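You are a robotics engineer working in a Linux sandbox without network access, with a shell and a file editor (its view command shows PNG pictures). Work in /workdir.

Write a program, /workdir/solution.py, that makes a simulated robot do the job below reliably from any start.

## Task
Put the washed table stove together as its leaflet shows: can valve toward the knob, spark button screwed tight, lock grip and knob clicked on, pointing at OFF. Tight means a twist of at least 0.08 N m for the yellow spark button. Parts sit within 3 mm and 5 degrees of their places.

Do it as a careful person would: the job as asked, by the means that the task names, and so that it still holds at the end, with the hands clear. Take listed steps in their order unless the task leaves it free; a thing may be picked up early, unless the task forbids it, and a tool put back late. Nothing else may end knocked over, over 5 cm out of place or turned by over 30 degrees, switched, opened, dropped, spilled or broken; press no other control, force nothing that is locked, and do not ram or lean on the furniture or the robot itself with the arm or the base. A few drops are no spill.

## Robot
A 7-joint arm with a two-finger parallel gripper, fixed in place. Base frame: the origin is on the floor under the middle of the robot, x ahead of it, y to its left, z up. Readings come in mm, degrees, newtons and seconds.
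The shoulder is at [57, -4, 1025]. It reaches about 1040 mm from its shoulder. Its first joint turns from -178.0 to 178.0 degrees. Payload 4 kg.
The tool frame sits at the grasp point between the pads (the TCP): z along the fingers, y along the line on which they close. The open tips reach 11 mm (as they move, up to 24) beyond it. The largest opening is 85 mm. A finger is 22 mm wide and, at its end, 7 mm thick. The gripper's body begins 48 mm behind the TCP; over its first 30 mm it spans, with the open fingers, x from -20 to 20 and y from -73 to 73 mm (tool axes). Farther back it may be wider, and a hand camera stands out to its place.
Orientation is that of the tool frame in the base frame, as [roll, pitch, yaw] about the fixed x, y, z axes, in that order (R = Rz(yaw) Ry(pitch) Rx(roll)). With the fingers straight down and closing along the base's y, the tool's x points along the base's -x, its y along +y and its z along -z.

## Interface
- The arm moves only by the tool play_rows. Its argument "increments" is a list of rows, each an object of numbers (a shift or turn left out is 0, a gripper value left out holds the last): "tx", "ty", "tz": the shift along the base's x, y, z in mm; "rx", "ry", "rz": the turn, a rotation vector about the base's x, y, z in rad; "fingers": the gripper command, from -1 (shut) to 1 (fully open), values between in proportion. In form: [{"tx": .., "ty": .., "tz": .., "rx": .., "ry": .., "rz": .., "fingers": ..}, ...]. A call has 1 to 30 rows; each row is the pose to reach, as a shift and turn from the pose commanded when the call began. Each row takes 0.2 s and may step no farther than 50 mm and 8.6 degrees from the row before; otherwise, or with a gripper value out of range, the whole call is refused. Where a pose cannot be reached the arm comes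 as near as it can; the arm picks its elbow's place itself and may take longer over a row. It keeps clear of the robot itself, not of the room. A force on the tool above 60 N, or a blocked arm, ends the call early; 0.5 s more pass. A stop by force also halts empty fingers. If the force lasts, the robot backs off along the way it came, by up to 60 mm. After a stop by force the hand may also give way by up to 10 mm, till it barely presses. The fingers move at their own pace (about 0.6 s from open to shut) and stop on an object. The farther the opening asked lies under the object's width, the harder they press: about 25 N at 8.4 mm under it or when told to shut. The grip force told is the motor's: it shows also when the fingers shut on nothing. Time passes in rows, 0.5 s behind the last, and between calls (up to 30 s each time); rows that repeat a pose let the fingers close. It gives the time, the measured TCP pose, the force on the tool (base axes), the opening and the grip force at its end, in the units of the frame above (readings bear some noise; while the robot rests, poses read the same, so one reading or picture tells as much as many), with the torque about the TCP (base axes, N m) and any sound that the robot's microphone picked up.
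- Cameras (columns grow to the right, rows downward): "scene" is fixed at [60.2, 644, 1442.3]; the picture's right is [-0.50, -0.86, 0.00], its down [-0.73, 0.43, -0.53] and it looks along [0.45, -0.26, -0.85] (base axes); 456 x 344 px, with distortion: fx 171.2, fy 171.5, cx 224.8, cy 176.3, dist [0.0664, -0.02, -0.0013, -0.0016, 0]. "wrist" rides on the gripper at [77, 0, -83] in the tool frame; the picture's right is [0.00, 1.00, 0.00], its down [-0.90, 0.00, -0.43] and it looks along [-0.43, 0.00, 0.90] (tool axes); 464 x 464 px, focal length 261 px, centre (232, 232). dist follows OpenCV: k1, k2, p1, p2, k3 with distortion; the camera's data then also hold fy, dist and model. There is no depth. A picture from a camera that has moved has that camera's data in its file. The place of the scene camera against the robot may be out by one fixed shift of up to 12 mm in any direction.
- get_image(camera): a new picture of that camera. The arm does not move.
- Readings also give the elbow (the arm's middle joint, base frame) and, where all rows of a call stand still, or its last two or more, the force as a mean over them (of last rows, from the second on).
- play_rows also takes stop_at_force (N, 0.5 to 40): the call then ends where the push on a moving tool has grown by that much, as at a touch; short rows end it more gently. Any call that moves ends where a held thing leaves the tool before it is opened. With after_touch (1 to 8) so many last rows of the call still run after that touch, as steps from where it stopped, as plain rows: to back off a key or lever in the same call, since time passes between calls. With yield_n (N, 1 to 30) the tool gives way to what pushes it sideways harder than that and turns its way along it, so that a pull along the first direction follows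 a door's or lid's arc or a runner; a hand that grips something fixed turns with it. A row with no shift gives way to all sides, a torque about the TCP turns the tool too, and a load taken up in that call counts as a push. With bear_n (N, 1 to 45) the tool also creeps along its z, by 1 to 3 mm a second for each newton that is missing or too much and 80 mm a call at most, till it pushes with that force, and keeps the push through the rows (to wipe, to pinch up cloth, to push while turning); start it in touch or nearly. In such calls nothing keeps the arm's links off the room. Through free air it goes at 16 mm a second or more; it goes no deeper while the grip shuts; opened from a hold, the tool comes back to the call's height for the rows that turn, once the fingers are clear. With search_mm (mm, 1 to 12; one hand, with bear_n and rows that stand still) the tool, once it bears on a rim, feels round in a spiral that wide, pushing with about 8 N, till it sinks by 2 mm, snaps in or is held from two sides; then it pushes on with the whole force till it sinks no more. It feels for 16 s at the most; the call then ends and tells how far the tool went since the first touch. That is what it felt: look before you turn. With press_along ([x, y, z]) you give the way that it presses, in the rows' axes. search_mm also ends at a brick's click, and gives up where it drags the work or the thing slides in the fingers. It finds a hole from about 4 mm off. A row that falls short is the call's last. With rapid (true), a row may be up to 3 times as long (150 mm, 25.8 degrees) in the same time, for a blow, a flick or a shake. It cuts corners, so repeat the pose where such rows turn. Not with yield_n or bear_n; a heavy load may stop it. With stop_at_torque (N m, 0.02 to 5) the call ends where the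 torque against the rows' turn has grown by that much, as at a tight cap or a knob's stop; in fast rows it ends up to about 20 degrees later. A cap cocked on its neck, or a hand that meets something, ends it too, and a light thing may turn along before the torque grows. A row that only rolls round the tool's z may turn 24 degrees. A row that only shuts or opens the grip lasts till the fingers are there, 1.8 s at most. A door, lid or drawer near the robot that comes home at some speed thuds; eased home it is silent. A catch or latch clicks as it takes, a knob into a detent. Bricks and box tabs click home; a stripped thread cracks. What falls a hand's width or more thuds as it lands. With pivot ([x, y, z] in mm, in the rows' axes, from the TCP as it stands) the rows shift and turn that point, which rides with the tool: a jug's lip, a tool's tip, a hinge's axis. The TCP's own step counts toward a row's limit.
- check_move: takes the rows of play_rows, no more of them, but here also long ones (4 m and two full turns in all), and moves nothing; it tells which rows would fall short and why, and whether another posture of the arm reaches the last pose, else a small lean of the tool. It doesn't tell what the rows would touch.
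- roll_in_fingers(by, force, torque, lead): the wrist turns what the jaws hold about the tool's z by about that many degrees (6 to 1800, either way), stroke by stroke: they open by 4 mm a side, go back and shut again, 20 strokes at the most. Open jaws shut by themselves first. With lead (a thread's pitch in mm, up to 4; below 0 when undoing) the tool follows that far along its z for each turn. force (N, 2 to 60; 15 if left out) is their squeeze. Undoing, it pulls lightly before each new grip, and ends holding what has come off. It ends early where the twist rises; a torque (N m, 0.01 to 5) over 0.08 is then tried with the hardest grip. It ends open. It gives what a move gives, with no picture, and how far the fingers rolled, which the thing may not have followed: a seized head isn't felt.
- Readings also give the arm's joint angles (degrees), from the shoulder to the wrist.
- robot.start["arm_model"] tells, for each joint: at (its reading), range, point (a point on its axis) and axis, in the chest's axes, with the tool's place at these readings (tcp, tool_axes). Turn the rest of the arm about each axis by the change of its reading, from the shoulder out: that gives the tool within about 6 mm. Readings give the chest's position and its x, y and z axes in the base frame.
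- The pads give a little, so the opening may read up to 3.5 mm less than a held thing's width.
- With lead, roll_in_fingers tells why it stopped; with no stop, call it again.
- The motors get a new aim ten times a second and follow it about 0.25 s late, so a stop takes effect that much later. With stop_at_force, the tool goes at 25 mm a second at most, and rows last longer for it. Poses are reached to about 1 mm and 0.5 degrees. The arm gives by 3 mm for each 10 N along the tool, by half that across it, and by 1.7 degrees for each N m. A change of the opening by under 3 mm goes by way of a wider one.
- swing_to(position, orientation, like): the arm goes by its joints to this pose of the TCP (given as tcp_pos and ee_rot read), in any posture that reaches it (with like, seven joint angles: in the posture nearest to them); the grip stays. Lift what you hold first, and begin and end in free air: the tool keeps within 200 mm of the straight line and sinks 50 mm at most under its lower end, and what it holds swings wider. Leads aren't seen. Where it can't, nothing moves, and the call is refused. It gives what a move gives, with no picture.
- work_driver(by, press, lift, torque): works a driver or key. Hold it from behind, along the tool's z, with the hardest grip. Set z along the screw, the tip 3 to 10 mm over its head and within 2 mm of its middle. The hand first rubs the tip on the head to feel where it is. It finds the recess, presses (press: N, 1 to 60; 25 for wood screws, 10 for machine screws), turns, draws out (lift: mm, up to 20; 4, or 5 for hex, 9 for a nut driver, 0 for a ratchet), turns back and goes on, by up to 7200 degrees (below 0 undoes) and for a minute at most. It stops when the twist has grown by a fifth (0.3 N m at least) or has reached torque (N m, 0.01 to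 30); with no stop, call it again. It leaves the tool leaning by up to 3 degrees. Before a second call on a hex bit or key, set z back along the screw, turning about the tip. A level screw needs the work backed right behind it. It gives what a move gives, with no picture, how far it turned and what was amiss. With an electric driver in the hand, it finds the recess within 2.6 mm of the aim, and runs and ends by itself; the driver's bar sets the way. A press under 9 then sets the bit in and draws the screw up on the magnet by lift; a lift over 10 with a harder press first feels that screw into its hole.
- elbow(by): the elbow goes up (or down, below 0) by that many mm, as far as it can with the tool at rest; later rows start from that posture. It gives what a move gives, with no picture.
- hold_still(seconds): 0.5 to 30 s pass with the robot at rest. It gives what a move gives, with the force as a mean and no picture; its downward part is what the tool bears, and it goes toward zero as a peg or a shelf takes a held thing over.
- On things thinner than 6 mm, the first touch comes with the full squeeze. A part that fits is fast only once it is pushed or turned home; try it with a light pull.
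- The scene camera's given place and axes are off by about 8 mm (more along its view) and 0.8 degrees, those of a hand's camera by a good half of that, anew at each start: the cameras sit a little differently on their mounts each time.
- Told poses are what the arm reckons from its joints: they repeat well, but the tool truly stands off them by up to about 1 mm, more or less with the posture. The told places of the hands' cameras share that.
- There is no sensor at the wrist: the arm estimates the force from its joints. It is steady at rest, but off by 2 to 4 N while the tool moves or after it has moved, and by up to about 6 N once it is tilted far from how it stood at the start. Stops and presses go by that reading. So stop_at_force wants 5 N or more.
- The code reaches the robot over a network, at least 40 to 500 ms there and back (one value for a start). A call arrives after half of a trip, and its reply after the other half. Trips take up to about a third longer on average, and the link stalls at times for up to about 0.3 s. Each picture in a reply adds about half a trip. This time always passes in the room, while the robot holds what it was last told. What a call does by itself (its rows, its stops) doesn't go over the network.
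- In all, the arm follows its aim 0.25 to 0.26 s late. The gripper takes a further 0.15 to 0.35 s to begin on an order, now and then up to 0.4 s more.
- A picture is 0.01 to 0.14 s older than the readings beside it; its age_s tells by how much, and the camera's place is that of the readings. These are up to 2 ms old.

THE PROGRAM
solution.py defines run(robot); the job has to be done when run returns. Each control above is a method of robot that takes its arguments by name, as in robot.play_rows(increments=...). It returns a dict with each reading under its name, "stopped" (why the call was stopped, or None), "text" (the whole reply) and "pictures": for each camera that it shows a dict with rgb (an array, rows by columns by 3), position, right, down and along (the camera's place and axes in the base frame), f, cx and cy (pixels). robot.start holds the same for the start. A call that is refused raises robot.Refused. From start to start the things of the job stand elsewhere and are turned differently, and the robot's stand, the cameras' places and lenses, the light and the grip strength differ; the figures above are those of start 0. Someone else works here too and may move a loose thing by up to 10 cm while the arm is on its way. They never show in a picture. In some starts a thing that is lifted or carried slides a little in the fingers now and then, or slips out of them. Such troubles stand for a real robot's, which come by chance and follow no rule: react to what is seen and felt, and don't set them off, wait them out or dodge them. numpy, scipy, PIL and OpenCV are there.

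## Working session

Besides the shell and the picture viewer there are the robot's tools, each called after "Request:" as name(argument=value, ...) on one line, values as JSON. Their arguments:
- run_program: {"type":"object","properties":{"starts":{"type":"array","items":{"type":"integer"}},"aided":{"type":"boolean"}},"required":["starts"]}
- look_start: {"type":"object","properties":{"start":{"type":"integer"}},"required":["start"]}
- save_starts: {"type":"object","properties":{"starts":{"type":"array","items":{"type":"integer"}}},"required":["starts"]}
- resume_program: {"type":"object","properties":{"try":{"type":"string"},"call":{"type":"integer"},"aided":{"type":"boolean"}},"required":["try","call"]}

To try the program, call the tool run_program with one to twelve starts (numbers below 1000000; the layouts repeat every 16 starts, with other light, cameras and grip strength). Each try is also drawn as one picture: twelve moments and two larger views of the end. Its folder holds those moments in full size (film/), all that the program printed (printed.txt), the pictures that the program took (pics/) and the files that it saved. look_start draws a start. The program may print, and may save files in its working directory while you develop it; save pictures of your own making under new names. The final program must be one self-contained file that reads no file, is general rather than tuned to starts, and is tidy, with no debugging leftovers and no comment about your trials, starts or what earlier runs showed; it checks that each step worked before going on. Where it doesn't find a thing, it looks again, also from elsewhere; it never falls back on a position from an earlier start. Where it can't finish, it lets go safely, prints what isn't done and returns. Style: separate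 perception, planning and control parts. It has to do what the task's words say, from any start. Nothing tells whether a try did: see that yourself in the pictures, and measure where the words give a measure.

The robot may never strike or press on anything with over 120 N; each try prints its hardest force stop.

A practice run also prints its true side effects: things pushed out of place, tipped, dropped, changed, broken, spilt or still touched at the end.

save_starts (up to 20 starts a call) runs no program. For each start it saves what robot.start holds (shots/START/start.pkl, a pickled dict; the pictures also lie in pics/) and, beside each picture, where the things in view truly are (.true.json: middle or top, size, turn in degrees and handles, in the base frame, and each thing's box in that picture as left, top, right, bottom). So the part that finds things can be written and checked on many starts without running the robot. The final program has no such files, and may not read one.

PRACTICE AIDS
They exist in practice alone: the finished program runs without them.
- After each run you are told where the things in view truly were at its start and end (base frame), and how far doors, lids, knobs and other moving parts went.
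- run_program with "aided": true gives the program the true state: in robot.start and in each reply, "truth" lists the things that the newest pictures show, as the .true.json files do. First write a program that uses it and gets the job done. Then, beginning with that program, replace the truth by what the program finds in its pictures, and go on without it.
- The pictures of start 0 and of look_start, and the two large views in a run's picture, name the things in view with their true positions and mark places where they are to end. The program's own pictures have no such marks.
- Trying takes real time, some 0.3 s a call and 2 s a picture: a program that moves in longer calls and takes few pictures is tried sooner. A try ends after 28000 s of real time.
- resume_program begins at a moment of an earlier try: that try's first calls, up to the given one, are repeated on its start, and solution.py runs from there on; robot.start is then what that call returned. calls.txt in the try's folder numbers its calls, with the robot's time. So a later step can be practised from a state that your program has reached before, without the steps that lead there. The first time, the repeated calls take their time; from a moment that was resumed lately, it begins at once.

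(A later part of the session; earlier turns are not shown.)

```bash
cd /workdir && cat src/a_geo.py src/b_shape.py
```

```text
import contextlib
import functools
import heapq
import itertools
import operator
from collections import Counter, namedtuple

import cv2
import numpy as np
from scipy import ndimage
from scipy.spatial import ConvexHull
from scipy.spatial.transform import Rotation


# ======================================================================================
# Geometry. A pose is a 4 x 4 matrix; lengths are in mm and angles in degrees.
# ======================================================================================

def shift(x=0.0, y=0.0, z=0.0):
    pose = np.eye(4)
    pose[:3, 3] = x, y, z
    return pose


def turn(x=0.0, y=0.0, z=0.0):
    """The turn with this rotation vector."""
    pose = np.eye(4)
    pose[:3, :3] = cv2.Rodrigues(np.radians([float(x), float(y), float(z)]))[0]
    return pose


def twist(six):
    return shift(*six[:3]) @ turn(*six[3:])


def flat(x, y, z, yaw=0.0):
    return shift(x, y, z) @ turn(z=yaw)


def inverse(pose):
    back = np.eye(4)
    back[:3, :3] = pose[:3, :3].T
    back[:3, 3] = -pose[:3, :3].T @ pose[:3, 3]
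    return back


def carry(pose, points):
    return np.asarray(points, float) @ pose[:3, :3].T + pose[:3, 3]


def rotation_vector(pose):
    return Rotation.from_matrix(pose[:3, :3]).as_rotvec(degrees=True)


def blend(a, b, share):
    """The pose at this share of the way from a to b."""
    way, rotation = b[:3, 3] - a[:3, 3], rotation_vector(b @ inverse(a))
    return shift(*(a[:3, 3] + way * share)) @ turn(*(rotation * share)) @ shift(*-a[:3, 3]) @ a


def angle_between(a, b):
    return np.linalg.norm(rotation_vector(b @ inverse(a)))


def yaw_of(pose):
    return np.degrees(np.arctan2(pose[1, 0], pose[0, 0]))


def tilt_of(pose):
    return np.degrees(np.arccos(np.clip(pose[2, 2], -1, 1)))


def wrap(angle, period=360.0):
    return (angle + period / 2) % period - period / 2


def gap(a, b):
    return np.linalg.norm(a[:3, 3] - b[:3, 3])


def unit(vectors):
    return vectors / np.maximum(np.linalg.norm(vectors, axis=-1, keepdims=True), 1e-9)


def some(array, most):
    """At most so many rows, evenly chosen."""
    return array[np.linspace(0, len(array) - 1, min(len(array), most)).astype(int)]


def circle(radius, z, count):
    angle = np.arange(count) * 2 * np.pi / count
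    return np.c_[radius * np.cos(angle), radius * np.sin(angle), np.full(count, z)]


def rectangle(x0, x1, y0, y1, z):
    return np.array([[x0, y0, z], [x1, y0, z], [x1, y1, z], [x0, y1, z]], float)


# ======================================================================================
# Models of the hand, the stove and its parts. Each part stands on z = 0 of its own frame.
# ======================================================================================

class Shape:
    """A rigid thing: convex solids, the edges that a picture shows, and round walls with an outline."""

    def __init__(self, spacing=3.0):
        self.spacing = spacing
        self.points, self.tangents = np.zeros((0, 3)), np.zeros((0, 3))
        self.planes, self.first_plane = np.zeros((0, 4)), []
        self.corners, self.barrels = [], []

    def solid(self, corners):
        corners = np.asarray(corners, float)
        self.first_plane.append(len(self.planes))
        self.planes = np.r_[self.planes, np.unique(ConvexHull(corners).equations.round(5), axis=0)]
        self.corners.append(corners)
        return self

    def line(self, a, b):
        a, b = np.asarray(a, float), np.asarray(b, float)
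        count = self.count(np.linalg.norm(b - a))
        along = (np.arange(count) + 1.0) / (count + 1)
        self.points = np.r_[self.points, a + along[:, None] * (b - a)]
        self.tangents = np.r_[self.tangents, np.tile(unit(b - a), (count, 1))]
        return self

    def count(self, length):
        return max(1, int(length / self.spacing))

    def loop(self, corners):
        for a, b in zip(corners, np.roll(corners, -1, axis=0)):
            self.line(a, b)
        return self

    def hoop(self, radius, z, at=(0, 0)):
        round_ = circle(1.0, 0.0, max(12, self.count(2 * np.pi * radius)))
        self.points = np.r_[self.points, round_ * radius + [*at, z]]
        self.tangents = np.r_[self.tangents, np.cross([0, 0, 1], round_)]
        return self

    def prism(self, lower, upper):
        self.solid(np.r_[lower, upper]).loop(lower).loop(upper)
        for a, b in zip(lower, upper):
            self.line(a, b)
        return self

    def box(self, x0, x1, y0, y1, z0, z1, edges=True):
        lower, upper = rectangle(x0, x1, y0, y1, z0), rectangle(x0, x1, y0, y1, z1)
        return self.prism(lower, upper) if edges else self.solid(np.r_[lower, upper])

    def extrusion(self, outline, y0, y1):
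        """The solid between two planes across y, with a convex outline given as (x, z)."""
        return self.solid([[x, y, z] for x, z in outline for y in (y0, y1)])

    def profile(self, outline, y0, y1):
        """The edges of such a solid."""
        for y in (y0, y1):
            self.loop(np.array([[x, y, z] for x, z in outline], float))
        for x, z in outline:
            self.line((x, y0, z), (x, y1, z))
        return self

    def walls(self, outer, inner, height):
        """The solid between two loops of corners, from their level upward."""
        for k in range(len(outer)):
            foot = np.array([outer[k - 1], outer[k], inner[k], inner[k - 1]])
            self.solid(np.r_[foot, foot + [0, 0, height]])
        return self

    def rim(self, outer, inner, height):
        self.walls(outer, inner, height)
        return self.loop(outer + [0, 0, height]).loop(inner + [0, 0, height])

    def cylinder(self, radius, z0, z1, bore=0.0, at=(0, 0), top_radius=None):
        top_radius, middle = top_radius or radius, np.array([*at, 0.0])
        if bore:
            self.walls(circle(radius, z0, 12) + middle, circle(bore * 1.035, z0, 12) + middle, z1 - z0)
            self.hoop(bore, z1, at)
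        else:
            self.solid(np.r_[circle(radius, z0, 16), circle(top_radius, z1, 16)] + middle)
        self.barrels.append((middle, radius, z0, top_radius, z1, self.count(1.5 * (z1 - z0))))
        return self.hoop(radius, z0, at).hoop(top_radius, z1, at)

    def edges_from(self, eye):
        """Points and directions of the edges and outlines, as seen from a place in the shape's frame."""
        points, tangents = [self.points], [self.tangents]
        for middle, r0, z0, r1, z1, count in self.barrels:
            away = (eye - middle)[:2]
            distance = np.linalg.norm(away)
            radius = r0 + (r1 - r0) * (eye[2] - z0) / (z1 - z0)
            if distance <= abs(radius) * 1.2:
                continue
            for side in (-1, 1):
                angle = np.arctan2(away[1], away[0]) + side * np.arccos(radius / distance)
                out = np.array([np.cos(angle), np.sin(angle), 0.0])
                a, b = middle + r0 * out + [0, 0, z0], middle + r1 * out + [0, 0, z1]
                points.append(a + ((np.arange(count) + 1.0) / (count + 1))[:, None] * (b - a))
                tangents.append(np.tile(unit(b - a), (count, 1)))
        return np.concatenate(points), np.concatenate(tangents)

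    def hides(self, eye, points, grown=-0.4):
        """Whether the shape, grown by so much, lies on the way from the eye to each point."""
        if not self.corners:
            return np.zeros(len(points), bool)
        height = (self.planes[:, :3] @ eye + self.planes[:, 3] - grown).astype(np.float32)[:, None]
        slope = self.planes[:, :3].astype(np.float32) @ (points - eye).T.astype(np.float32)
        slope[slope == 0] = 1e-9
        crossing = -height / slope
        enter = np.maximum.reduceat(np.where(slope < 0, crossing, 0), self.first_plane)
        leave = np.minimum.reduceat(np.where(slope > 0, crossing, 1), self.first_plane)
        return (enter < leave).any(axis=0)

    def filling(self, count):
        """Points spread through the solids, the same ones at each call."""
        corners = np.concatenate(self.corners)
        points = np.random.default_rng(0).uniform(corners.min(axis=0), corners.max(axis=0), (20 * count, 3))
        return points[self.distance(points) < -0.3][:count]

    def skin(self, spacing):
        """Points on the faces of the solids."""
        points = []
        for corners in self.corners:
            for a, b, c in corners[ConvexHull(corners).simplices]:
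                count = int(max(np.linalg.norm(b - a), np.linalg.norm(c - a), np.linalg.norm(c - b)) / spacing) + 1
                u, v = np.nonzero(np.tri(count + 1)[::-1])
                points.append(a + np.outer(u, b - a) / count + np.outer(v, c - a) / count)
        points = np.concatenate(self.corners + points)
        first = np.unique(np.rint(points / (0.7 * spacing)), axis=0, return_index=True)[1]
        return points[np.union1d(first, np.arange(sum(map(len, self.corners))))]

    def distance(self, points):
        """About how far each point lies outside the shape; below zero inside."""
        heights = self.planes[:, :3] @ points.T + self.planes[:, 3:]
        return np.maximum.reduceat(heights, self.first_plane).min(axis=0)


def lying(shape, lean):
    """The pose in which a shape rests on the table when it is turned over by this rotation."""
    corners = carry(lean, np.concatenate(shape.corners))
    middle = (corners.min(axis=0) + corners.max(axis=0)) / 2
    return shift(-middle[0], -middle[1], -corners[:, 2].min()) @ lean


def tip_reach(opening):
    """How far the finger tips reach beyond the TCP."""
    return np.sqrt(57.5 ** 2 - (opening / 2 - 5.5) ** 2) - 33.0


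def hand_shape(opening):
    """The fingers and the gripper's body, in the tool frame."""
    hand, half, tip = Shape(), opening / 2, tip_reach(opening)
    for side in (-1, 1):
        def slab(width, outline):
            hand.solid([[x, side * y, z] for x in (-width, width) for y, z in outline])
        slab(11, [(half, tip), (half + 7, tip), (half + 8, tip - 38), (half, tip - 38)])
        slab(12, [(half + 7, tip - 13), (half + 14, tip - 22), (half + 31, tip - 48), (half + 31, tip - 58),
                  (half + 2, tip - 46)])
        slab(19, [(half + 14, tip - 40), (half + 3, tip - 38), (half + 1, tip - 46), (8, -80), (half + 31, tip - 60)])
    return hand.box(-37, 37, -42, 42, -140, -62, edges=False)


@functools.lru_cache(maxsize=None)
def hand_bulk(opening):
    """The hand with its camera and the wrist, and points on its surface."""
    hand = hand_shape(opening)
    points = hand.skin(9.0)
    rest = Shape().box(30, 102, -28, 28, -125, -68, edges=False).cylinder(46, -290, -140)
    for corners in rest.corners:
        hand.solid(corners)
    return hand, np.r_[points, rest.skin(20.0)]


BURNER_AT, BAY_AT = (-52.6, 12.7), (92.5, 31.6)
TUBE_AT, KNOB_AT, LOCK_AT = (62.0, -74.1), (120.1, -72.0), (2.0, -93.1)
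DECK, LEDGE, BAY_FLOOR, PAN_FLOOR = 58.0, 54.0, 9.5, 3.5


def case_shape():
    case = Shape(spacing=5.0)
    case.box(-145, 42.8, -105, 105, 6, DECK, edges=False).box(42, 145, -105, -39.2, 6, DECK, edges=False)
    case.walls(rectangle(40.1, 145, -42, 105, 6), rectangle(45.7, 139.3, -36.2, 99.5, 6), LEDGE - 6)
    case.box(45, 145, -37, 105, 6, BAY_FLOOR, edges=False).loop(rectangle(45.7, 139.3, -36.2, 99.5, BAY_FLOOR))
    case.line((-145, -105, DECK), (145, -105, DECK)).loop(rectangle(-145, 145, -105, 105, 6))
    case.line((-145, -105, DECK), (-145, -80, DECK)).line((145, -105, DECK), (145, -42, DECK))
    for x, y, _ in rectangle(-145, 145, -105, 105, 0):
        case.line((x, y, 6), (x, y, DECK))
    case.rim(rectangle(-145, 40.1, -79.6, 105, DECK), rectangle(-140.4, 35.1, -75.2, 100.3, DECK), 6)
    case.rim(rectangle(40.1, 145, -42, 105, LEDGE), rectangle(42.8, 142.1, -39.2, 102.3, LEDGE), 10)
    case.spacing = 2.5
    case.cylinder(20, DECK, 73.8, 10.4, BURNER_AT).cylinder(10.5, DECK, 67.8, 7.9, TUBE_AT)
    return case.cylinder(2.9, DECK, 70, at=KNOB_AT).cylinder(2.9, DECK, 70, at=LOCK_AT)


def pan_shape():
    pan = Shape(spacing=4.0)
    outer = rectangle(-85.8, 85.8, -85.8, 85.8, 0)
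    pan.rim(outer, rectangle(-83.4, 83.4, -83.4, 83.4, 0), 17.8).loop(outer)
    for k in range(4):
        quarter, slot = turn(z=90 * k), turn(z=45 + 90 * k)
        pan.solid(carry(quarter, np.r_[rectangle(-85, 22, 22, 85, 0), rectangle(-85, 22, 22, 85, PAN_FLOOR)]))
        pan.rim(carry(slot, rectangle(58.2, 99.4, -9.4, 9.4, PAN_FLOOR)),
                carry(slot, rectangle(60.5, 97.1, -7.1, 7.1, PAN_FLOOR)), 11.5)
    return pan.cylinder(39.5, PAN_FLOOR, 9.1, 37.4).hoop(22.1, PAN_FLOOR)


def support_shape():
    support = Shape(spacing=2.0)
    support.extrusion([(-5, 0), (29, 0), (29, 40), (23, 48), (-5, 48)], -6, 6)
    support.extrusion([(-29, 38), (-5, 34), (-5, 48), (-29, 48)], -6, 6)
    return support.profile([(-4.7, 0), (28.8, 0), (28.8, 40), (23.2, 47.7), (-28.7, 47.7), (-28.7, 38.1), (-4.7, 34)],
                           -5.7, 5.7)


def cradle_shape():
    cradle = Shape().box(-45, 45, -66, 66, 0, 2, edges=False).loop(rectangle(-45.3, 45.3, -66.3, 66.3, 2))
    for side, (y0, y1) in itertools.product((-1, 1), ((-38, -26), (26, 38))):
        wedge = [(side * 15.6, 2), (side * 39.9, 2), (side * 39.9, 27.3), (side * 15.6, 6)]
        cradle.extrusion(wedge, y0, y1).profile(wedge, y0, y1)
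    return cradle


def can_shape():
    can = Shape().cylinder(32.7, 0, 98.4).hoop(32.7, 4.4).hoop(32.7, 20.3)
    can.cylinder(16.5, 117.6, 123.6).cylinder(2.8, 123.6, 129.5)
    return can.solid(np.r_[circle(32.5, 98, 16), circle(31.5, 107, 16), circle(25, 115, 16), circle(16, 118, 16)])


def chamfered_shape(radius, shoulder, top_radius, height):
    return Shape(spacing=1.5).cylinder(radius, 0, shoulder).cylinder(radius, shoulder, height, top_radius=top_radius)


class Kind:
    """A kind of thing: its shape, its colour, and the ways in which it can rest on the table.

    period is the turn about its z after which it looks the same, 0 for a round thing.
    coloured is the range of heights that bears the colour, and cover the share of it that shows the colour.
    leans are the turns that lay it over into its other rests.
    """

    def __init__(self, name, shape, tint, period=0, coloured=(0, 999), cover=0.7, merit=0.2, leans=()):
        self.name, self.shape, self.tint, self.period, self.cover = name, shape, tint, period, cover
        self.merit, self.filling = merit, (filling := shape.filling(150))
        self.marks = filling[(filling[:, 2] > coloured[0]) & (filling[:, 2] < coloured[1])][:24]
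        self.corners = np.concatenate(shape.corners)
        self.middle = (self.corners.min(axis=0) + self.corners.max(axis=0)) / 2
        self.radius = np.linalg.norm(self.corners - self.middle, axis=1).max()
        self.skin, self.round = shape.skin(25.0), bool(shape.barrels) and period in (0, 360)
        self.rests = [np.eye(4)] + [lying(shape, turn(*lean)) for lean in leans]
        self.usual_rests = self.rests[:1]

    def astray(self, pose, wanted):
        """By how many mm and degrees the thing at a pose is off another."""
        error = inverse(wanted) @ pose
        angle = np.hypot(tilt_of(error), wrap(yaw_of(error), self.period) if self.period else 0)
        return np.linalg.norm(carry(error, self.middle) - self.middle), angle

    def fits(self, pose, wanted):
        off, angle = self.astray(pose, wanted)
        return off < 2.7 and angle < 4.0

    def attitudes(self, step, least, most):
        """Orientations, so many degrees apart, that lean away from the nearest rest by an angle between the two."""
        count = int(41253 / step ** 2)
        for k in range(count):
            tilt, heading = np.degrees(np.arccos(1 - (2 * k + 1) / count)), 137.508 * k
            for spin in [heading] if self.round else np.arange(0, self.period - step / 2, step):
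                attitude = turn(z=heading) @ turn(y=tilt) @ turn(z=spin - heading)
                nearest = max(attitude[2, :3] @ rest[2, :3] for rest in self.rests)
                if least <= np.degrees(np.arccos(min(nearest, 1))) < most:
                    yield attitude


SIDE, BACK = (0, 90, 0), (0, 180, 0)
CASE = Kind("stove case", case_shape(), "red", 360, coloured=(40, 58), cover=0.3, merit=0.08)
STAND = Kind("drying stand", Shape().box(-30, 30, -30, 30, 0, 5).cylinder(16, 5, 20, 11), "grey", 90)
PAN = Kind("drip pan", pan_shape(), "grey", 90)
HEAD = Kind("burner head", Shape(spacing=2).cylinder(9.7, 0, 18).cylinder(22, 18, 22, top_radius=26)
            .cylinder(26.6, 22, 33.7, 20.7), "grey", leans=[(0, 50, 0), SIDE, BACK])
HEAD.usual_rests = HEAD.rests[:2] + [shift(z=5)]
CAP = Kind("burner cap", Shape(spacing=2).cylinder(19.5, 0, 6).cylinder(25.7, 6, 13.5)
           .solid(np.r_[circle(25, 13.5, 16), circle(8, 16, 16)]), "yellow", leans=[SIDE, BACK])
RING = Kind("wind ring", Shape().cylinder(43.9, 0, 26, 41.4), "black", cover=0.5, leans=[SIDE])
SUPPORT = Kind("pot support", support_shape(), "black", 360, cover=0.55, leans=[(90, 0, 0), (-90, 0, 0), SIDE, BACK])
CRADLE = Kind("can cradle", cradle_shape(), "grey", 180, merit=0.13)
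CAN = Kind("gas can", can_shape(), "orange", coloured=(20, 60), cover=0.2, merit=0.15, leans=[SIDE])
COVER = Kind("can cover", Shape().box(-48.5, 48.5, -70, 70, 0, 29).box(-6, 6, -25, 25, 29, 45), "black", 180,
             merit=0.15)
BATTERY = Kind("battery", Shape(spacing=1.5).cylinder(7, 0, 49.5).hoop(7, 36), "green", coloured=(0, 28), cover=0.3,
               merit=0.09, leans=[SIDE, BACK])
BUTTON = Kind("spark button", chamfered_shape(13.8, 22.5, 11.7, 27), "yellow", leans=[SIDE, BACK])
LOCK = Kind("lock grip", chamfered_shape(9.8, 19.5, 6.7, 24.6), "blue", leans=[SIDE, BACK])
KNOB = Kind("gas knob", chamfered_shape(17, 13, 16, 18.5).loop(rectangle(1, 15, -1.7, 1.7, 18.8)), "black", 360,
            cover=0.45, leans=[SIDE, BACK])
LOOSE = {PAN: 1, HEAD: 1, CAP: 1, RING: 1, SUPPORT: 4, CRADLE: 1, CAN: 1, COVER: 1, BATTERY: 1, BUTTON: 1, LOCK: 1,
         KNOB: 1, STAND: 1}
```

```bash
cd /workdir && cat src/c_see.py
```

```text
# ======================================================================================
# Perception
# ======================================================================================

HUES = {"red": (358, 12, 0.42), "orange": (22, 11, 0.38), "yellow": (47, 13, 0.35), "green": (135, 40, 0.3),
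        "blue": (216, 18, 0.5)}


def ramp(value, zero, one):
    return np.clip((value - zero) / (one - zero), 0, 1)


class View:
    """One picture, with the pose and the opening that the hand had when it was taken."""

    def __init__(self, picture, tool, opening):
        self.colour = np.asarray(picture["rgb"], np.float32)
        if "dist" in picture:
            lens = np.array([[picture["f"], 0, picture["cx"]], [0, picture["f"], picture["cy"]], [0, 0, 1]])
            self.colour = cv2.undistort(self.colour, lens, np.array(picture["dist"]))
        self.told = np.eye(4)
        self.told[:3] = np.c_[picture["right"], picture["down"], picture["along"], picture["position"]]
        self.told[:3, :3] = Rotation.from_matrix(self.told[:3, :3]).as_matrix()
        self.focal, self.centre = picture["f"], np.array([picture["cx"], picture["cy"]]) - 0.5
        self.tool, self.hand, self.camera = tool, hand_shape(opening), self.told
        self.load, self.cache = [], {}

    def pixels(self, points):
        """Where points, given in the camera's frame, show."""
        return points[..., :2] / np.maximum(points[..., 2:], 1.0) * self.focal + self.centre

    def inside(self, pixels, border=3):
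        size = np.array(self.colour.shape[1::-1])
        return ((pixels > border) & (pixels < size - 1 - border)).all(axis=-1)

    def project(self, points):
        return self.pixels(carry(inverse(self.camera), points))

    def silhouette(self, shape, pose):
        mask = np.zeros(self.colour.shape[:2], np.uint8)
        for corners in shape.corners:
            ahead = carry(inverse(self.camera) @ pose, corners)
            if ahead[:, 2].max() > 15:
                ahead[:, 2] = np.maximum(ahead[:, 2], 15)
                cv2.fillConvexPoly(mask, cv2.convexHull(np.rint(self.pixels(ahead)).astype(np.int32)), 1)
        return mask

    def open_area(self):
        """The pixels that show neither the hand nor its load."""
        if "open" not in self.cache:
            masks = [self.silhouette(shape, pose) for shape, pose in [(self.hand, self.tool)] + self.load]
            self.cache["open"] = 1 - cv2.dilate(np.max(masks, axis=0), np.ones((11, 11), np.uint8))
        return self.cache["open"].astype(np.float32)

    def tint(self, name):
        """For each pixel, from 0 to 1, how well it has the colour, whatever the cast of the picture."""
        if "hsv" not in self.cache:
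            colour, gain = cv2.GaussianBlur(self.colour, (0, 0), 0.6), np.ones(3, np.float32)
            some = colour[::4, ::4].reshape(-1, 3)
            for widest in (0.3, 0.12):
                top = (some * gain).max(axis=1)
                greys = some[(np.ptp(some * gain, axis=1) < widest * top) & (top > 50) & (top < 240)]
                if len(greys) > 200:
                    gain = np.median(greys.mean(axis=1, keepdims=True) / greys, axis=0)
            hue, saturation, value = cv2.split(cv2.cvtColor(np.minimum(colour * gain, 255), cv2.COLOR_RGB2HSV))
            self.cache["hsv"] = hue, saturation * value / (value + 8), value
        if name not in self.cache:
            hue, saturation, value = self.cache["hsv"]
            if name == "black":
                tint = ramp(value, 95, 65) * ramp(saturation, 0.45, 0.3)
            elif name == "grey":
                tint = ramp(value, 45, 65) * ramp(saturation, 0.26, 0.16)
            else:
                middle, width, least = HUES[name]
                tint = ramp(np.abs(wrap(hue - middle)), width + 4, width - 2) * ramp(saturation, least - 0.1, least)
            self.cache[name] = tint.astype(np.float32)
        return self.cache[name]

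    def bare(self):
        """The pixels that are pale and smooth like a bare table."""
        self.tint("grey")
        _, saturation, value = self.cache["hsv"]
        value = cv2.GaussianBlur(value, (0, 0), 1.0)
        smooth = cv2.morphologyEx(value, cv2.MORPH_GRADIENT, np.ones((3, 3))) < 9 + 0.04 * value
        return cv2.erode(np.float32(smooth & (saturation < 0.45) & (value > 55)), np.ones((7, 7)))


def sample(image, pixels):
    pixels = pixels.astype(np.float32)
    return cv2.remap(image, pixels[..., 0], pixels[..., 1], cv2.INTER_LINEAR, borderMode=cv2.BORDER_REPLICATE)


class Trace:
    """The visible edges of a shape laid over a picture, with the picture's contrast across each of them."""
    STEP = 0.5

    def __init__(self, view, camera, shape, pose, hiders, reach):
        self.view, self.reach = view, reach
        seen = inverse(camera) @ pose
        eye = inverse(seen)[:3, 3]
        points, tangents = shape.edges_from(eye)
        ahead = carry(seen, points)
        pixels = view.pixels(ahead)
        along = view.pixels(carry(seen, points + tangents)) - pixels
        keep = view.inside(pixels) & (ahead[:, 2] > 30)
        keep &= np.linalg.norm(along, axis=1) * ahead[:, 2] > 0.25 * view.focal
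        keep[keep] = ~shape.hides(eye, points[keep])
        for other, place, grown in [(view.hand, view.tool, 2.5)] + [(s, p, 1.0) for s, p in hiders]:
            back = inverse(place)
            keep[keep] = ~other.hides(carry(back, camera[:3, 3]), carry(back @ pose, points[keep]), grown)
        self.keep, self.points, self.tangents, self.pixels = keep, points[keep], tangents[keep], pixels[keep]
        self.pixel_steps = ahead[keep, 2, None, None] / view.focal * seen[:2, :3]
        self.slack = np.maximum(0.8, 0.6 * view.focal / ahead[keep, 2])
        along = unit(along[keep])
        self.normals = np.c_[-along[:, 1], along[:, 0]]
        self.steps = np.arange(-reach, reach + 0.1, self.STEP)
        self.contrast = self.slope = np.zeros((len(self.points), len(self.steps)), np.float32)
        if len(self.points):
            self.measure(along)

    def measure(self, along):
        wide = np.arange(-self.reach - 0.5, self.reach + 0.6, self.STEP)
        line = self.pixels[:, None] + wide[None, :, None] * self.normals[:, None]
        colour = sum(sample(self.view.colour, line + k * along[:, None]) for k in (-1.5, -0.5, 0.5, 1.5)) / 4
        self.contrast = np.linalg.norm(colour[:, 2:] - colour[:, :-2], axis=2) / np.sqrt(3)
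        self.slope = np.linalg.norm(colour[:, 2:] ** 2 - colour[:, :-2] ** 2, axis=2)

    def offsets(self, seen, points=None):
        """How far each edge point moves across its edge if the shape is seen at another pose."""
        pixels = self.view.pixels(carry(seen, self.points if points is None else points))
        return ((pixels - self.pixels) * self.normals).sum(axis=1)

    def best_shift(self):
        """The offsets of the edge points under the shift in the picture that lays them best on its edges."""
        span = np.arange(1 - self.reach, self.reach - 0.9, self.STEP if self.reach < 10 else 1.0)
        shifts = np.stack(np.meshgrid(span, span), axis=-1).reshape(-1, 2)
        shifts = shifts[np.linalg.norm(shifts, axis=1) <= self.reach - 1]
        offsets = self.normals @ shifts.T
        columns = np.rint((offsets + self.reach) / self.STEP).astype(int)
        score = np.take_along_axis(self.contrast / (self.contrast + 12), columns, axis=1).sum(axis=0)
        return offsets[:, np.argmax(score * (1 - 0.1 * (shifts ** 2).sum(axis=1) / self.reach ** 2))]

    def peaks(self, expected, blur):
        """For each edge point the likeliest edge of the picture near its expected offset, and a weight."""
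        c, rows = self.contrast, np.arange(len(self.contrast))
        peak = (c[:, 1:-1] >= c[:, :-2]) & (c[:, 1:-1] > c[:, 2:])
        strength = peak * c[:, 1:-1] ** 2 / (c[:, 1:-1] ** 2 + 6.0 ** 2)
        best = np.argmax(strength * np.exp(-0.5 * ((self.steps[1:-1] - expected[:, None]) / blur) ** 2), axis=1)
        left, middle, right = (self.slope[rows, best + k] for k in range(3))
        fine = np.clip(0.5 * (right - left) / np.maximum(2 * middle - left - right, 1e-3), -1.0, 1.0)
        return self.steps[best + 1] + fine * self.STEP, strength[rows, best]

    def imprint(self):
        """A shape of the edge points that the picture bears out, each moved to just where it shows them."""
        offsets, strength = self.peaks(np.zeros(len(self.points)), 1.5)
        points = self.points + np.einsum("n,ni,nij->nj", offsets, self.normals, self.pixel_steps)
        shape, clear = Shape(), (strength > 0.4) & (np.abs(offsets) < 2.8)
        shape.points, shape.tangents = points[clear], self.tangents[clear]
        return shape


def fit_edges(sights, place, spread, reach, guess=None):
    """Finds the numbers, each with its expected spread, that lay shapes on the edges in pictures.

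    sights lists (view, shape, hiders); place(numbers) gives (camera, pose of the shape) for each of them;
    reach is how many pixels the first guess may be off. Returns the numbers, their covariance and, for
    each sight, how many edge points are in view and how many of them lie on an edge.
    """
    spread = np.asarray(spread, float)
    numbers, free = np.zeros(len(spread)) if guess is None else np.array(guess), np.flatnonzero(spread)
    for blur in (None, 1.5, 0.8)[0 if reach else 1:]:
        traces = [Trace(view, camera, shape, pose, hiders, 3.5 if blur else reach + 2)
                  for (view, shape, hiders), (camera, pose) in zip(sights, place(numbers))]
        slopes = np.array([np.concatenate([trace.offsets(inverse(camera) @ pose) for trace, (camera, pose)
                                           in zip(traces, place(numbers + 0.01 * step))]) / 0.01
                           for step in np.eye(len(spread))[free]]).T
        cuts = np.cumsum([len(trace.points) for trace in traces])[:-1]
        expected = np.zeros(len(slopes)) if blur else np.concatenate([trace.best_shift() for trace in traces])
        width = blur or 2.0
        for _ in range(5):
            found = [trace.peaks(part, width) for trace, part in zip(traces, np.split(expected, cuts))]
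            offsets, strength = (np.concatenate(column) for column in zip(*found))
            weight = strength / (1 + ((offsets - expected) / (0.7 * width)) ** 2) ** 2
            covariance = np.linalg.inv(slopes.T @ (slopes * weight[:, None]) + np.diag(spread[free] ** -2))
            step = covariance @ (slopes.T @ (weight * offsets) - numbers[free] / spread[free] ** 2)
            expected = slopes @ step
        numbers[free] += step
    slack = np.concatenate([trace.slack for trace in traces])
    on_edge = np.split(strength * (np.abs(offsets - expected) < slack), cuts)
    return numbers, covariance, np.array([(len(part), part.sum()) for part in on_edge])
```

```bash
cd /workdir && sed -n 1,300p src/d_find.py
```

```text
class Chart:
    """What several pictures agree on in level layers over a rectangle of the table: edges and colours."""
    CELL, LAYER = 3.0, 3.0

    def __init__(self, views, frame, half_x, half_y):
        self.views, self.layers = views, {}
        self.size = np.array([int(2 * half_x / self.CELL), int(2 * half_y / self.CELL)])
        self.corner = frame @ shift(-half_x, -half_y)

    def warp(self, view, image, level, fineness, border=cv2.BORDER_CONSTANT):
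        """The image of a view, laid on a layer with so many samples along a cell."""
        seen, step = inverse(view.camera) @ self.corner @ shift(z=level * self.LAYER), self.CELL / fineness
        seen = seen @ shift((step - self.CELL) / 2, (step - self.CELL) / 2)
        lens = np.array([[view.focal, 0, view.centre[0]], [0, view.focal, view.centre[1]], [0, 0, 1]])
        return cv2.warpPerspective(image, lens @ (seen[:3, [0, 1, 3]] * [step, step, 1]), tuple(self.size * fineness),
                                   flags=cv2.INTER_LINEAR | cv2.WARP_INVERSE_MAP, borderMode=border)

    def weights(self, level):
        """How much each view counts in each cell: the more, the finer it shows the cell."""
        if ("weights", level) not in self.layers:
            columns, rows = np.meshgrid(*(np.arange(count, dtype=np.float32) * self.CELL for count in self.size))
            weights = []
            for view in self.views:
                seen = (inverse(view.camera) @ self.corner @ shift(z=level * self.LAYER)).astype(np.float32)
                x, y, z = inverse(seen)[:3, 3].astype(np.float32)
                ahead = seen[2, 0] * columns + seen[2, 1] * rows + seen[2, 3] > 30
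                steepness = z * z / ((columns - x) ** 2 + (rows - y) ** 2 + z * z)
                weights.append(self.warp(view, view.open_area(), level, 1) * ahead * steepness ** 1.5)
            total = sum(weights) + 0.15
            self.layers["weights", level] = [weight / total for weight in weights]
        return self.layers["weights", level]

    def edges(self, level):
        """The strength of edges times the cosine and the sine of twice the angle of their normals."""
        if ("edges", level) not in self.layers:
            total = np.zeros((2, *self.size[::-1]), np.float32)
            for view, weight in zip(self.views, self.weights(level // 4 * 4 + 2)):
                rows, columns = np.flatnonzero(weight.any(axis=1)), np.flatnonzero(weight.any(axis=0))
                if not len(rows):
                    continue
                rows, columns = slice(rows[0], rows[-1] + 1), slice(columns[0], columns[-1] + 1)
                image = self.warp(view, view.colour, level, 2, cv2.BORDER_REPLICATE)
                image = image[2 * rows.start:2 * rows.stop, 2 * columns.start:2 * columns.stop]
                dx, dy = (cv2.Sobel(image, -1, 1 - k, k, scale=1 / 8) for k in (0, 1))
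                xx, yy, xy = (cv2.transform(a * b, np.full((1, 3), 1 / 3)) for a, b in ((dx, dx), (dy, dy), (dx, dy)))
                strength = xx + yy + 5.0 ** 2
                for layer, part in zip(total, (xx - yy, 2 * xy)):
                    small = cv2.resize(part / strength, weight[rows, columns].shape[::-1], interpolation=cv2.INTER_AREA)
                    layer[rows, columns] += small * weight[rows, columns]
            self.layers["edges", level] = total
        return self.layers["edges", level]

    def tint(self, name, level):
        if (name, level) not in self.layers:
            self.layers[name, level] = sum(self.warp(view, view.tint(name), level, 1) * weight
                                           for view, weight in zip(self.views, self.weights(level // 4 * 4 + 2)))
        return self.layers[name, level]

    def gather(self, terms):
        """For each cell the sum of weight times layer at so far from the cell, over (layer, offset, weight)."""
        total = np.zeros(self.size[::-1], np.float32)
        width, height = self.size
        for layer, (x, y), weight in terms:
            x, y = int(round(x / self.CELL)), int(round(y / self.CELL))
            if abs(x) < width and abs(y) < height:
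                part = total[max(-y, 0):height - max(y, 0), max(-x, 0):width - max(x, 0)]
                cv2.scaleAdd(layer[max(y, 0):height + min(y, 0), max(x, 0):width + min(x, 0)], float(weight), part, part)
        return total

    @staticmethod
    def template(kind, rest):
        """Edge points of a resting thing, their directions and how well they show from above."""
        eyes = carry(inverse(rest), np.r_[circle(170, 350, 6), [[0, 0, 350]]])
        points, tangents = kind.shape.edges_from(eyes[-1])
        shown = np.mean([~kind.shape.hides(eye, points) for eye in eyes], axis=0)
        points, tangents = carry(rest, points), tangents @ rest[:3, :3].T
        chosen = some(np.flatnonzero((shown > 0.3) & (np.abs(tangents[:, 2]) < 0.85)), 150)
        directions = np.arctan2(tangents[chosen, 1], tangents[chosen, 0])
        alike = np.cos(directions[:, None] - directions) ** 8 @ shown[chosen]
        weights = shown[chosen] / alike
        return points[chosen], directions, weights / weights.sum()

    def search(self, kind, rest, count):
        """The likeliest places of a kind of thing in this rest, as (score, pose)."""
        points, directions, weights = self.template(kind, rest)
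        marks = carry(rest, kind.marks[:12])
        period = kind.period if tilt_of(rest) < 1 else 360
        steps = max(1, int(np.radians(period) * np.linalg.norm(points[:, :2], axis=1).max() / 4))
        best, best_yaw = np.zeros((2, *self.size[::-1]), np.float32)
        for yaw in np.arange(steps) * period / steps:
            terms = []
            for point, direction, weight in zip(carry(turn(z=yaw), points), directions + np.radians(yaw), weights):
                cosine, sine = self.edges(int(round(point[2] / self.LAYER)))
                terms += [(cosine, point[:2], -weight * np.cos(2 * direction)),
                          (sine, point[:2], -weight * np.sin(2 * direction))]
            colour = self.gather((self.tint(kind.tint, int(mark[2] / self.LAYER) // 2 * 2 + 1), mark[:2], 1 / len(marks))
                                 for mark in carry(turn(z=yaw), marks))
            score = self.gather(terms) * np.minimum(colour / kind.cover, 1)
            best_yaw[score > best], best = yaw, np.maximum(best, score)
        rows, columns = np.nonzero((best == ndimage.maximum_filter(best, 5)) & (best > 0.02))
        order = np.argsort(-best[rows, columns])[:count]
        return [(best[row, column], self.corner @ flat(column * self.CELL, row * self.CELL, 0, best_yaw[row, column]) @ rest)
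                for row, column in zip(rows[order], columns[order])]


class Volume:
    """What pictures show of new edges and of a kind's colour, in each cell of a box that stands on the table."""
    BINS = 8

    def __init__(self, kind, views, known, foot, span, height):
        self.kind, self.views, self.cell = kind, views, np.clip(kind.radius / 12, 2.5, 6.0)
        self.margin = int(kind.radius / self.cell) + 2
        self.counts = (np.array([height, 2 * span, 2 * span]) / self.cell).astype(int) + 2 * self.margin
        self.corner, self.middle = foot - [span, span, 0] - self.margin * self.cell, foot + [0, 0, height / 2]
        self.strides = np.array([1, self.counts[2], self.counts[2] * self.counts[1]])
        cells = np.moveaxis(np.indices(self.counts, np.float32)[::-1], 0, -1).reshape(-1, self.counts[2], 3)
        self.edges, colour = [], 0
        for view in views:
            pixels = view.project(cells * self.cell + self.corner).astype(np.float32)
            slack = int(round(0.9 * self.cell * view.focal / np.linalg.norm(view.camera[:3, 3] - self.middle)))
            self.edges.append([cv2.remap(image, pixels, None, cv2.INTER_NEAREST).ravel()
                               for image in self.new_edges(view, known, slack)])
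            colour += cv2.remap(view.tint(kind.tint) * view.open_area(), pixels, None, cv2.INTER_NEAREST).ravel()
        self.colour = np.uint8(2 * colour + 0.5)

    def bins(self, directions):
        return np.rint(np.arctan2(directions[..., 1], directions[..., 0]) / np.pi * self.BINS).astype(int) % self.BINS

    def new_edges(self, view, known, slack):
        """For each direction, from 0 to 4, how clear an edge that no known thing accounts for is near each pixel."""
        smooth = cv2.GaussianBlur(np.sqrt(view.colour + 10), (0, 0), 0.8)
        dx, dy = (cv2.Sobel(smooth, -1, 1 - k, k, scale=1 / 8) for k in (0, 1))
        xx, yy, xy = (cv2.blur((a * b).mean(axis=2), (3, 3)) for a, b in ((dx, dx), (dy, dy), (dx, dy)))
        old = np.zeros((self.BINS, *xx.shape), np.uint8)
        for shape, pose in known:
            trace = Trace(view, view.camera, shape, pose, [other for other in known if other[1] is not pose], 1)
            along = trace.normals[:, ::-1] * [1, -1] * 0.6 * shape.spacing / np.linalg.norm(trace.pixel_steps[:, :1], axis=2)
            for pixel, step, k in zip(trace.pixels, along, self.bins(along)):
                cv2.line(old[k], *(np.rint(pixel + side * step).astype(int).tolist() for side in (-1, 1)), 1, 3)
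        round_ = cv2.getStructuringElement(cv2.MORPH_ELLIPSE, (2 * slack + 1,) * 2)
        for k in range(self.BINS):
            angle = 2 * np.pi * k / self.BINS
            agreement = ((yy - xx) * np.cos(angle) - 2 * xy * np.sin(angle)) / (xx + yy + 0.12 ** 2)
            fresh = view.open_area() * (1 - 0.7 * (old[k] | old[k - 1] | old[(k + 1) % self.BINS]))
            yield np.uint8(4 * cv2.dilate(np.float32(ramp(agreement, 0.25, 0.85) * fresh), round_) + 0.5)

    def terms(self, pose):
        """Pairs of a volume and of the point of a thing at this pose that should find something in it."""
        shape, terms = self.kind.shape, [(self.colour, mark) for mark in carry(pose, self.kind.marks[:8])]
        for view, edges in zip(self.views, self.edges):
            eye = carry(inverse(pose), view.camera[:3, 3])
            points, tangents = (some(array, 110) for array in shape.edges_from(eye))
            shown = ~shape.hides(eye, points)
            points, ends = (carry(pose, some(array[shown], 40)) for array in (points, points + tangents))
            terms += [(edges[k], point) for k, point in zip(self.bins(view.project(ends) - view.project(points)), points)]
        return terms

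    def search(self, attitude):
        """The likeliest place of the thing in this orientation, as (score, pose)."""
        pose = shift(*self.middle) @ attitude @ shift(*-self.kind.middle)
        lowest = self.margin + int((self.middle[2] - carry(pose, self.kind.corners)[:, 2].min()) / self.cell)
        first, levels = self.strides @ (self.margin, self.margin, lowest), max(self.counts[0] - self.margin - lowest - 1, 1)
        total, terms = np.zeros(levels * self.strides[2], np.uint16), self.terms(pose)
        starts = first + np.rint((np.array([point for _, point in terms]) - self.middle) / self.cell).astype(int) @ self.strides
        parts = [volume[start:start + len(total)] for (volume, _), start in zip(terms, starts)]
        for k in range(0, len(parts), 30):
            total += functools.reduce(operator.iadd, parts[k + 1:k + 30], parts[k].copy())
        total = total.reshape(levels, *self.counts[1:])[:, :-2 * self.margin, :-2 * self.margin]
        z, y, x = np.unravel_index(total.argmax(), total.shape)
        place = self.corner + self.cell * np.array([x + self.margin, y + self.margin, z + lowest])
        return total[z, y, x] / (4 * len(terms)), shift(*(place - self.middle)) @ pose


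TABLE_GUESS = 740.0
SNUG, ASKEW = (0.5, 0.5, 0.15, 0.3, 0.3, 1), (2, 2, 2, 3, 3, 3)


class Likeness(namedtuple("Likeness", "edges colour")):
    @property
    def strict(self):
        return self.edges * self.colour

    @property
    def mild(self):
        """The measure for a thing that is expected there: a near lamp or a shadow may take its colour."""
        return self.edges * (0.7 + 0.3 * self.colour)


def likeness(kind, pose, views, hiders, counts):
    """From 0 to 1, how well the edges in the views bear out a thing at this pose, and how well its colour does."""
    marks, colours = carry(pose, kind.marks), []
    for view in views:
        pixels = view.project(marks)
        shown = view.inside(pixels) & (sample(view.open_area(), pixels[None])[0] > 0.9)
        for shape, place in hiders:
            shown &= ~shape.hides(carry(inverse(place), view.camera[:3, 3]), carry(inverse(place), marks))
        colours.extend(sample(view.tint(kind.tint), pixels[None])[0][shown])
    edges = counts[:, 1].sum() / (counts[:, 0].sum() + 10)
    return Likeness(edges, min(1.0, (np.sum(colours) / kind.cover + 1) / (len(colours) + 1)))


def settle(kind, pose, views, hiders, reach, spread=(4, 4, 0, 0, 0, 6)):
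    """Fits a thing near this pose, its middle shifted and turned by about spread; returns its pose and its likeness."""
    spread, middle = np.array(spread, float), shift(*carry(pose, kind.middle))
    if not kind.period and tilt_of(pose) < 10:
        spread[5] = 0

    def moved(numbers):
        return middle @ twist(numbers) @ inverse(middle) @ pose

    numbers, _, counts = fit_edges([(view, kind.shape, hiders + view.load) for view in views],
                                   lambda numbers: [(view.camera, moved(numbers)) for view in views], spread, reach)
    return moved(numbers), likeness(kind, moved(numbers), views, hiders, counts)


def pointed(pose, views):
    """The pose of the knob, turned so that its x lies along the white pointer."""
    spokes = np.stack([circle(radius, 18.5, 120) for radius in (6, 8, 10, 12, 14)])
    light = sum(sample(view.colour.min(axis=2), view.project(carry(pose, spokes))).mean(axis=0) for view in views)
    ridge = light - np.maximum(np.roll(light, 9), np.roll(light, -9))
    return pose @ turn(z=3.0 * ndimage.uniform_filter1d(ridge, 5, mode="wrap").argmax())


def misturned(kind, pose, views):
    return kind is KNOB and tilt_of(pose) < 50 and angle_between(pose, pointed(pose, views)) > 20


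def best_views(views, point, count):
    """The views that show this point largest."""
    showing = []
    for view in views:
        pixel = view.project(point)
        if view.inside(pixel, 8) and view.open_area()[int(pixel[1]), int(pixel[0])]:
            showing.append((np.linalg.norm(view.camera[:3, 3] - point), len(showing), view))
    return [view for _, _, view in sorted(showing)[:count]]


def reddest_place(view):
    """The place on the table over which the view shows the most red within the size of the stove, or None."""
    chart = Chart([view], shift(z=TABLE_GUESS + DECK), 1100, 1100)
    red = cv2.blur(chart.tint("red", 0), (60, 60))
    row, column = np.unravel_index(red.argmax(), red.shape)
    return carry(chart.corner, [column * chart.CELL, row * chart.CELL, -DECK]) if red.max() > 0.12 else None


def find_case(view, near):
    """The pose of the stove's case in one view, on a table of only roughly known height, or None."""
    chart = Chart([view], shift(*near), 270, 270)
    found = [pair for level in range(-30, 31, 15) for pair in chart.search(CASE, shift(z=level), 1)]
    for _, rough in sorted(found, key=lambda pair: -pair[0])[:3]:
        fits = [settle(CASE, rough @ flat(0, 0, z, yaw), [view], [], 6, (6, 6, 10, 0.6, 0.6, 2))
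                for z in (-7, 0, 7) for yaw in (-1, 0, 1)]
        pose, like = max(fits, key=lambda fit: fit[1].strict)
        if like.strict > 0.55:
            return pose
    return None


def calibrate(views, case):
    """The camera's true place against its told one and the pose of the case, or None if the views disagree."""
    spread = [15, 15, 15, 0, 0, 2, 4, 4, 8, 0.6, 0.6, 0.6] + [0.3] * 3 * len(views)
    numbers, case = np.zeros(len(spread)), flat(*case[:3, 3], yaw_of(case))
    for count in range(1, len(views) + 1):
        def place(numbers):
            mount, pose = twist(numbers[6:12]), case @ twist(numbers[:6])
            return [(shift(*numbers[12 + 3 * k:15 + 3 * k]) @ view.told @ mount, pose)
                    for k, view in enumerate(views[:count])]

        for reach in (18, 4):
            numbers, _, counts = fit_edges([(view, CASE.shape, []) for view in views[:count]], place, spread, reach, numbers)
    if (counts[:, 1] < 0.5 * counts[:, 0]).any():
        return None
    return twist(numbers[6:12]), case @ twist(numbers[:6])


def reconcile(views):
    """The told place of the camera on the tool, and the fixed shift by which the tool's readings stand off it."""
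    terms = np.concatenate([np.c_[view.tool[:3, :3], np.eye(3)] for view in views] + [0.5 * np.eye(6)[3:]])
    ways = np.concatenate([view.told[:3, 3] - view.tool[:3, 3] for view in views] + [np.zeros(3)])
    numbers = np.linalg.lstsq(terms, ways, rcond=None)[0]
    camera = shift(*numbers[:3])
    camera[:3, :3] = Rotation.from_matrix([view.tool[:3, :3].T @ view.told[:3, :3] for view in views]).mean().as_matrix()
    return camera, shift(*numbers[3:])


class Thing:
    """A thing on the table. home is where it was first seen, and seat the place that it is fitted into."""

    def __init__(self, kind, pose, lost=False):
        self.kind, self.pose, self.lost = kind, pose, lost
        self.home, self.seat, self.doubted = None if lost else pose, None, False

    @property
    def middle(self):
        return carry(self.pose, self.kind.middle)


def apart(shape, points, pose, things):
```

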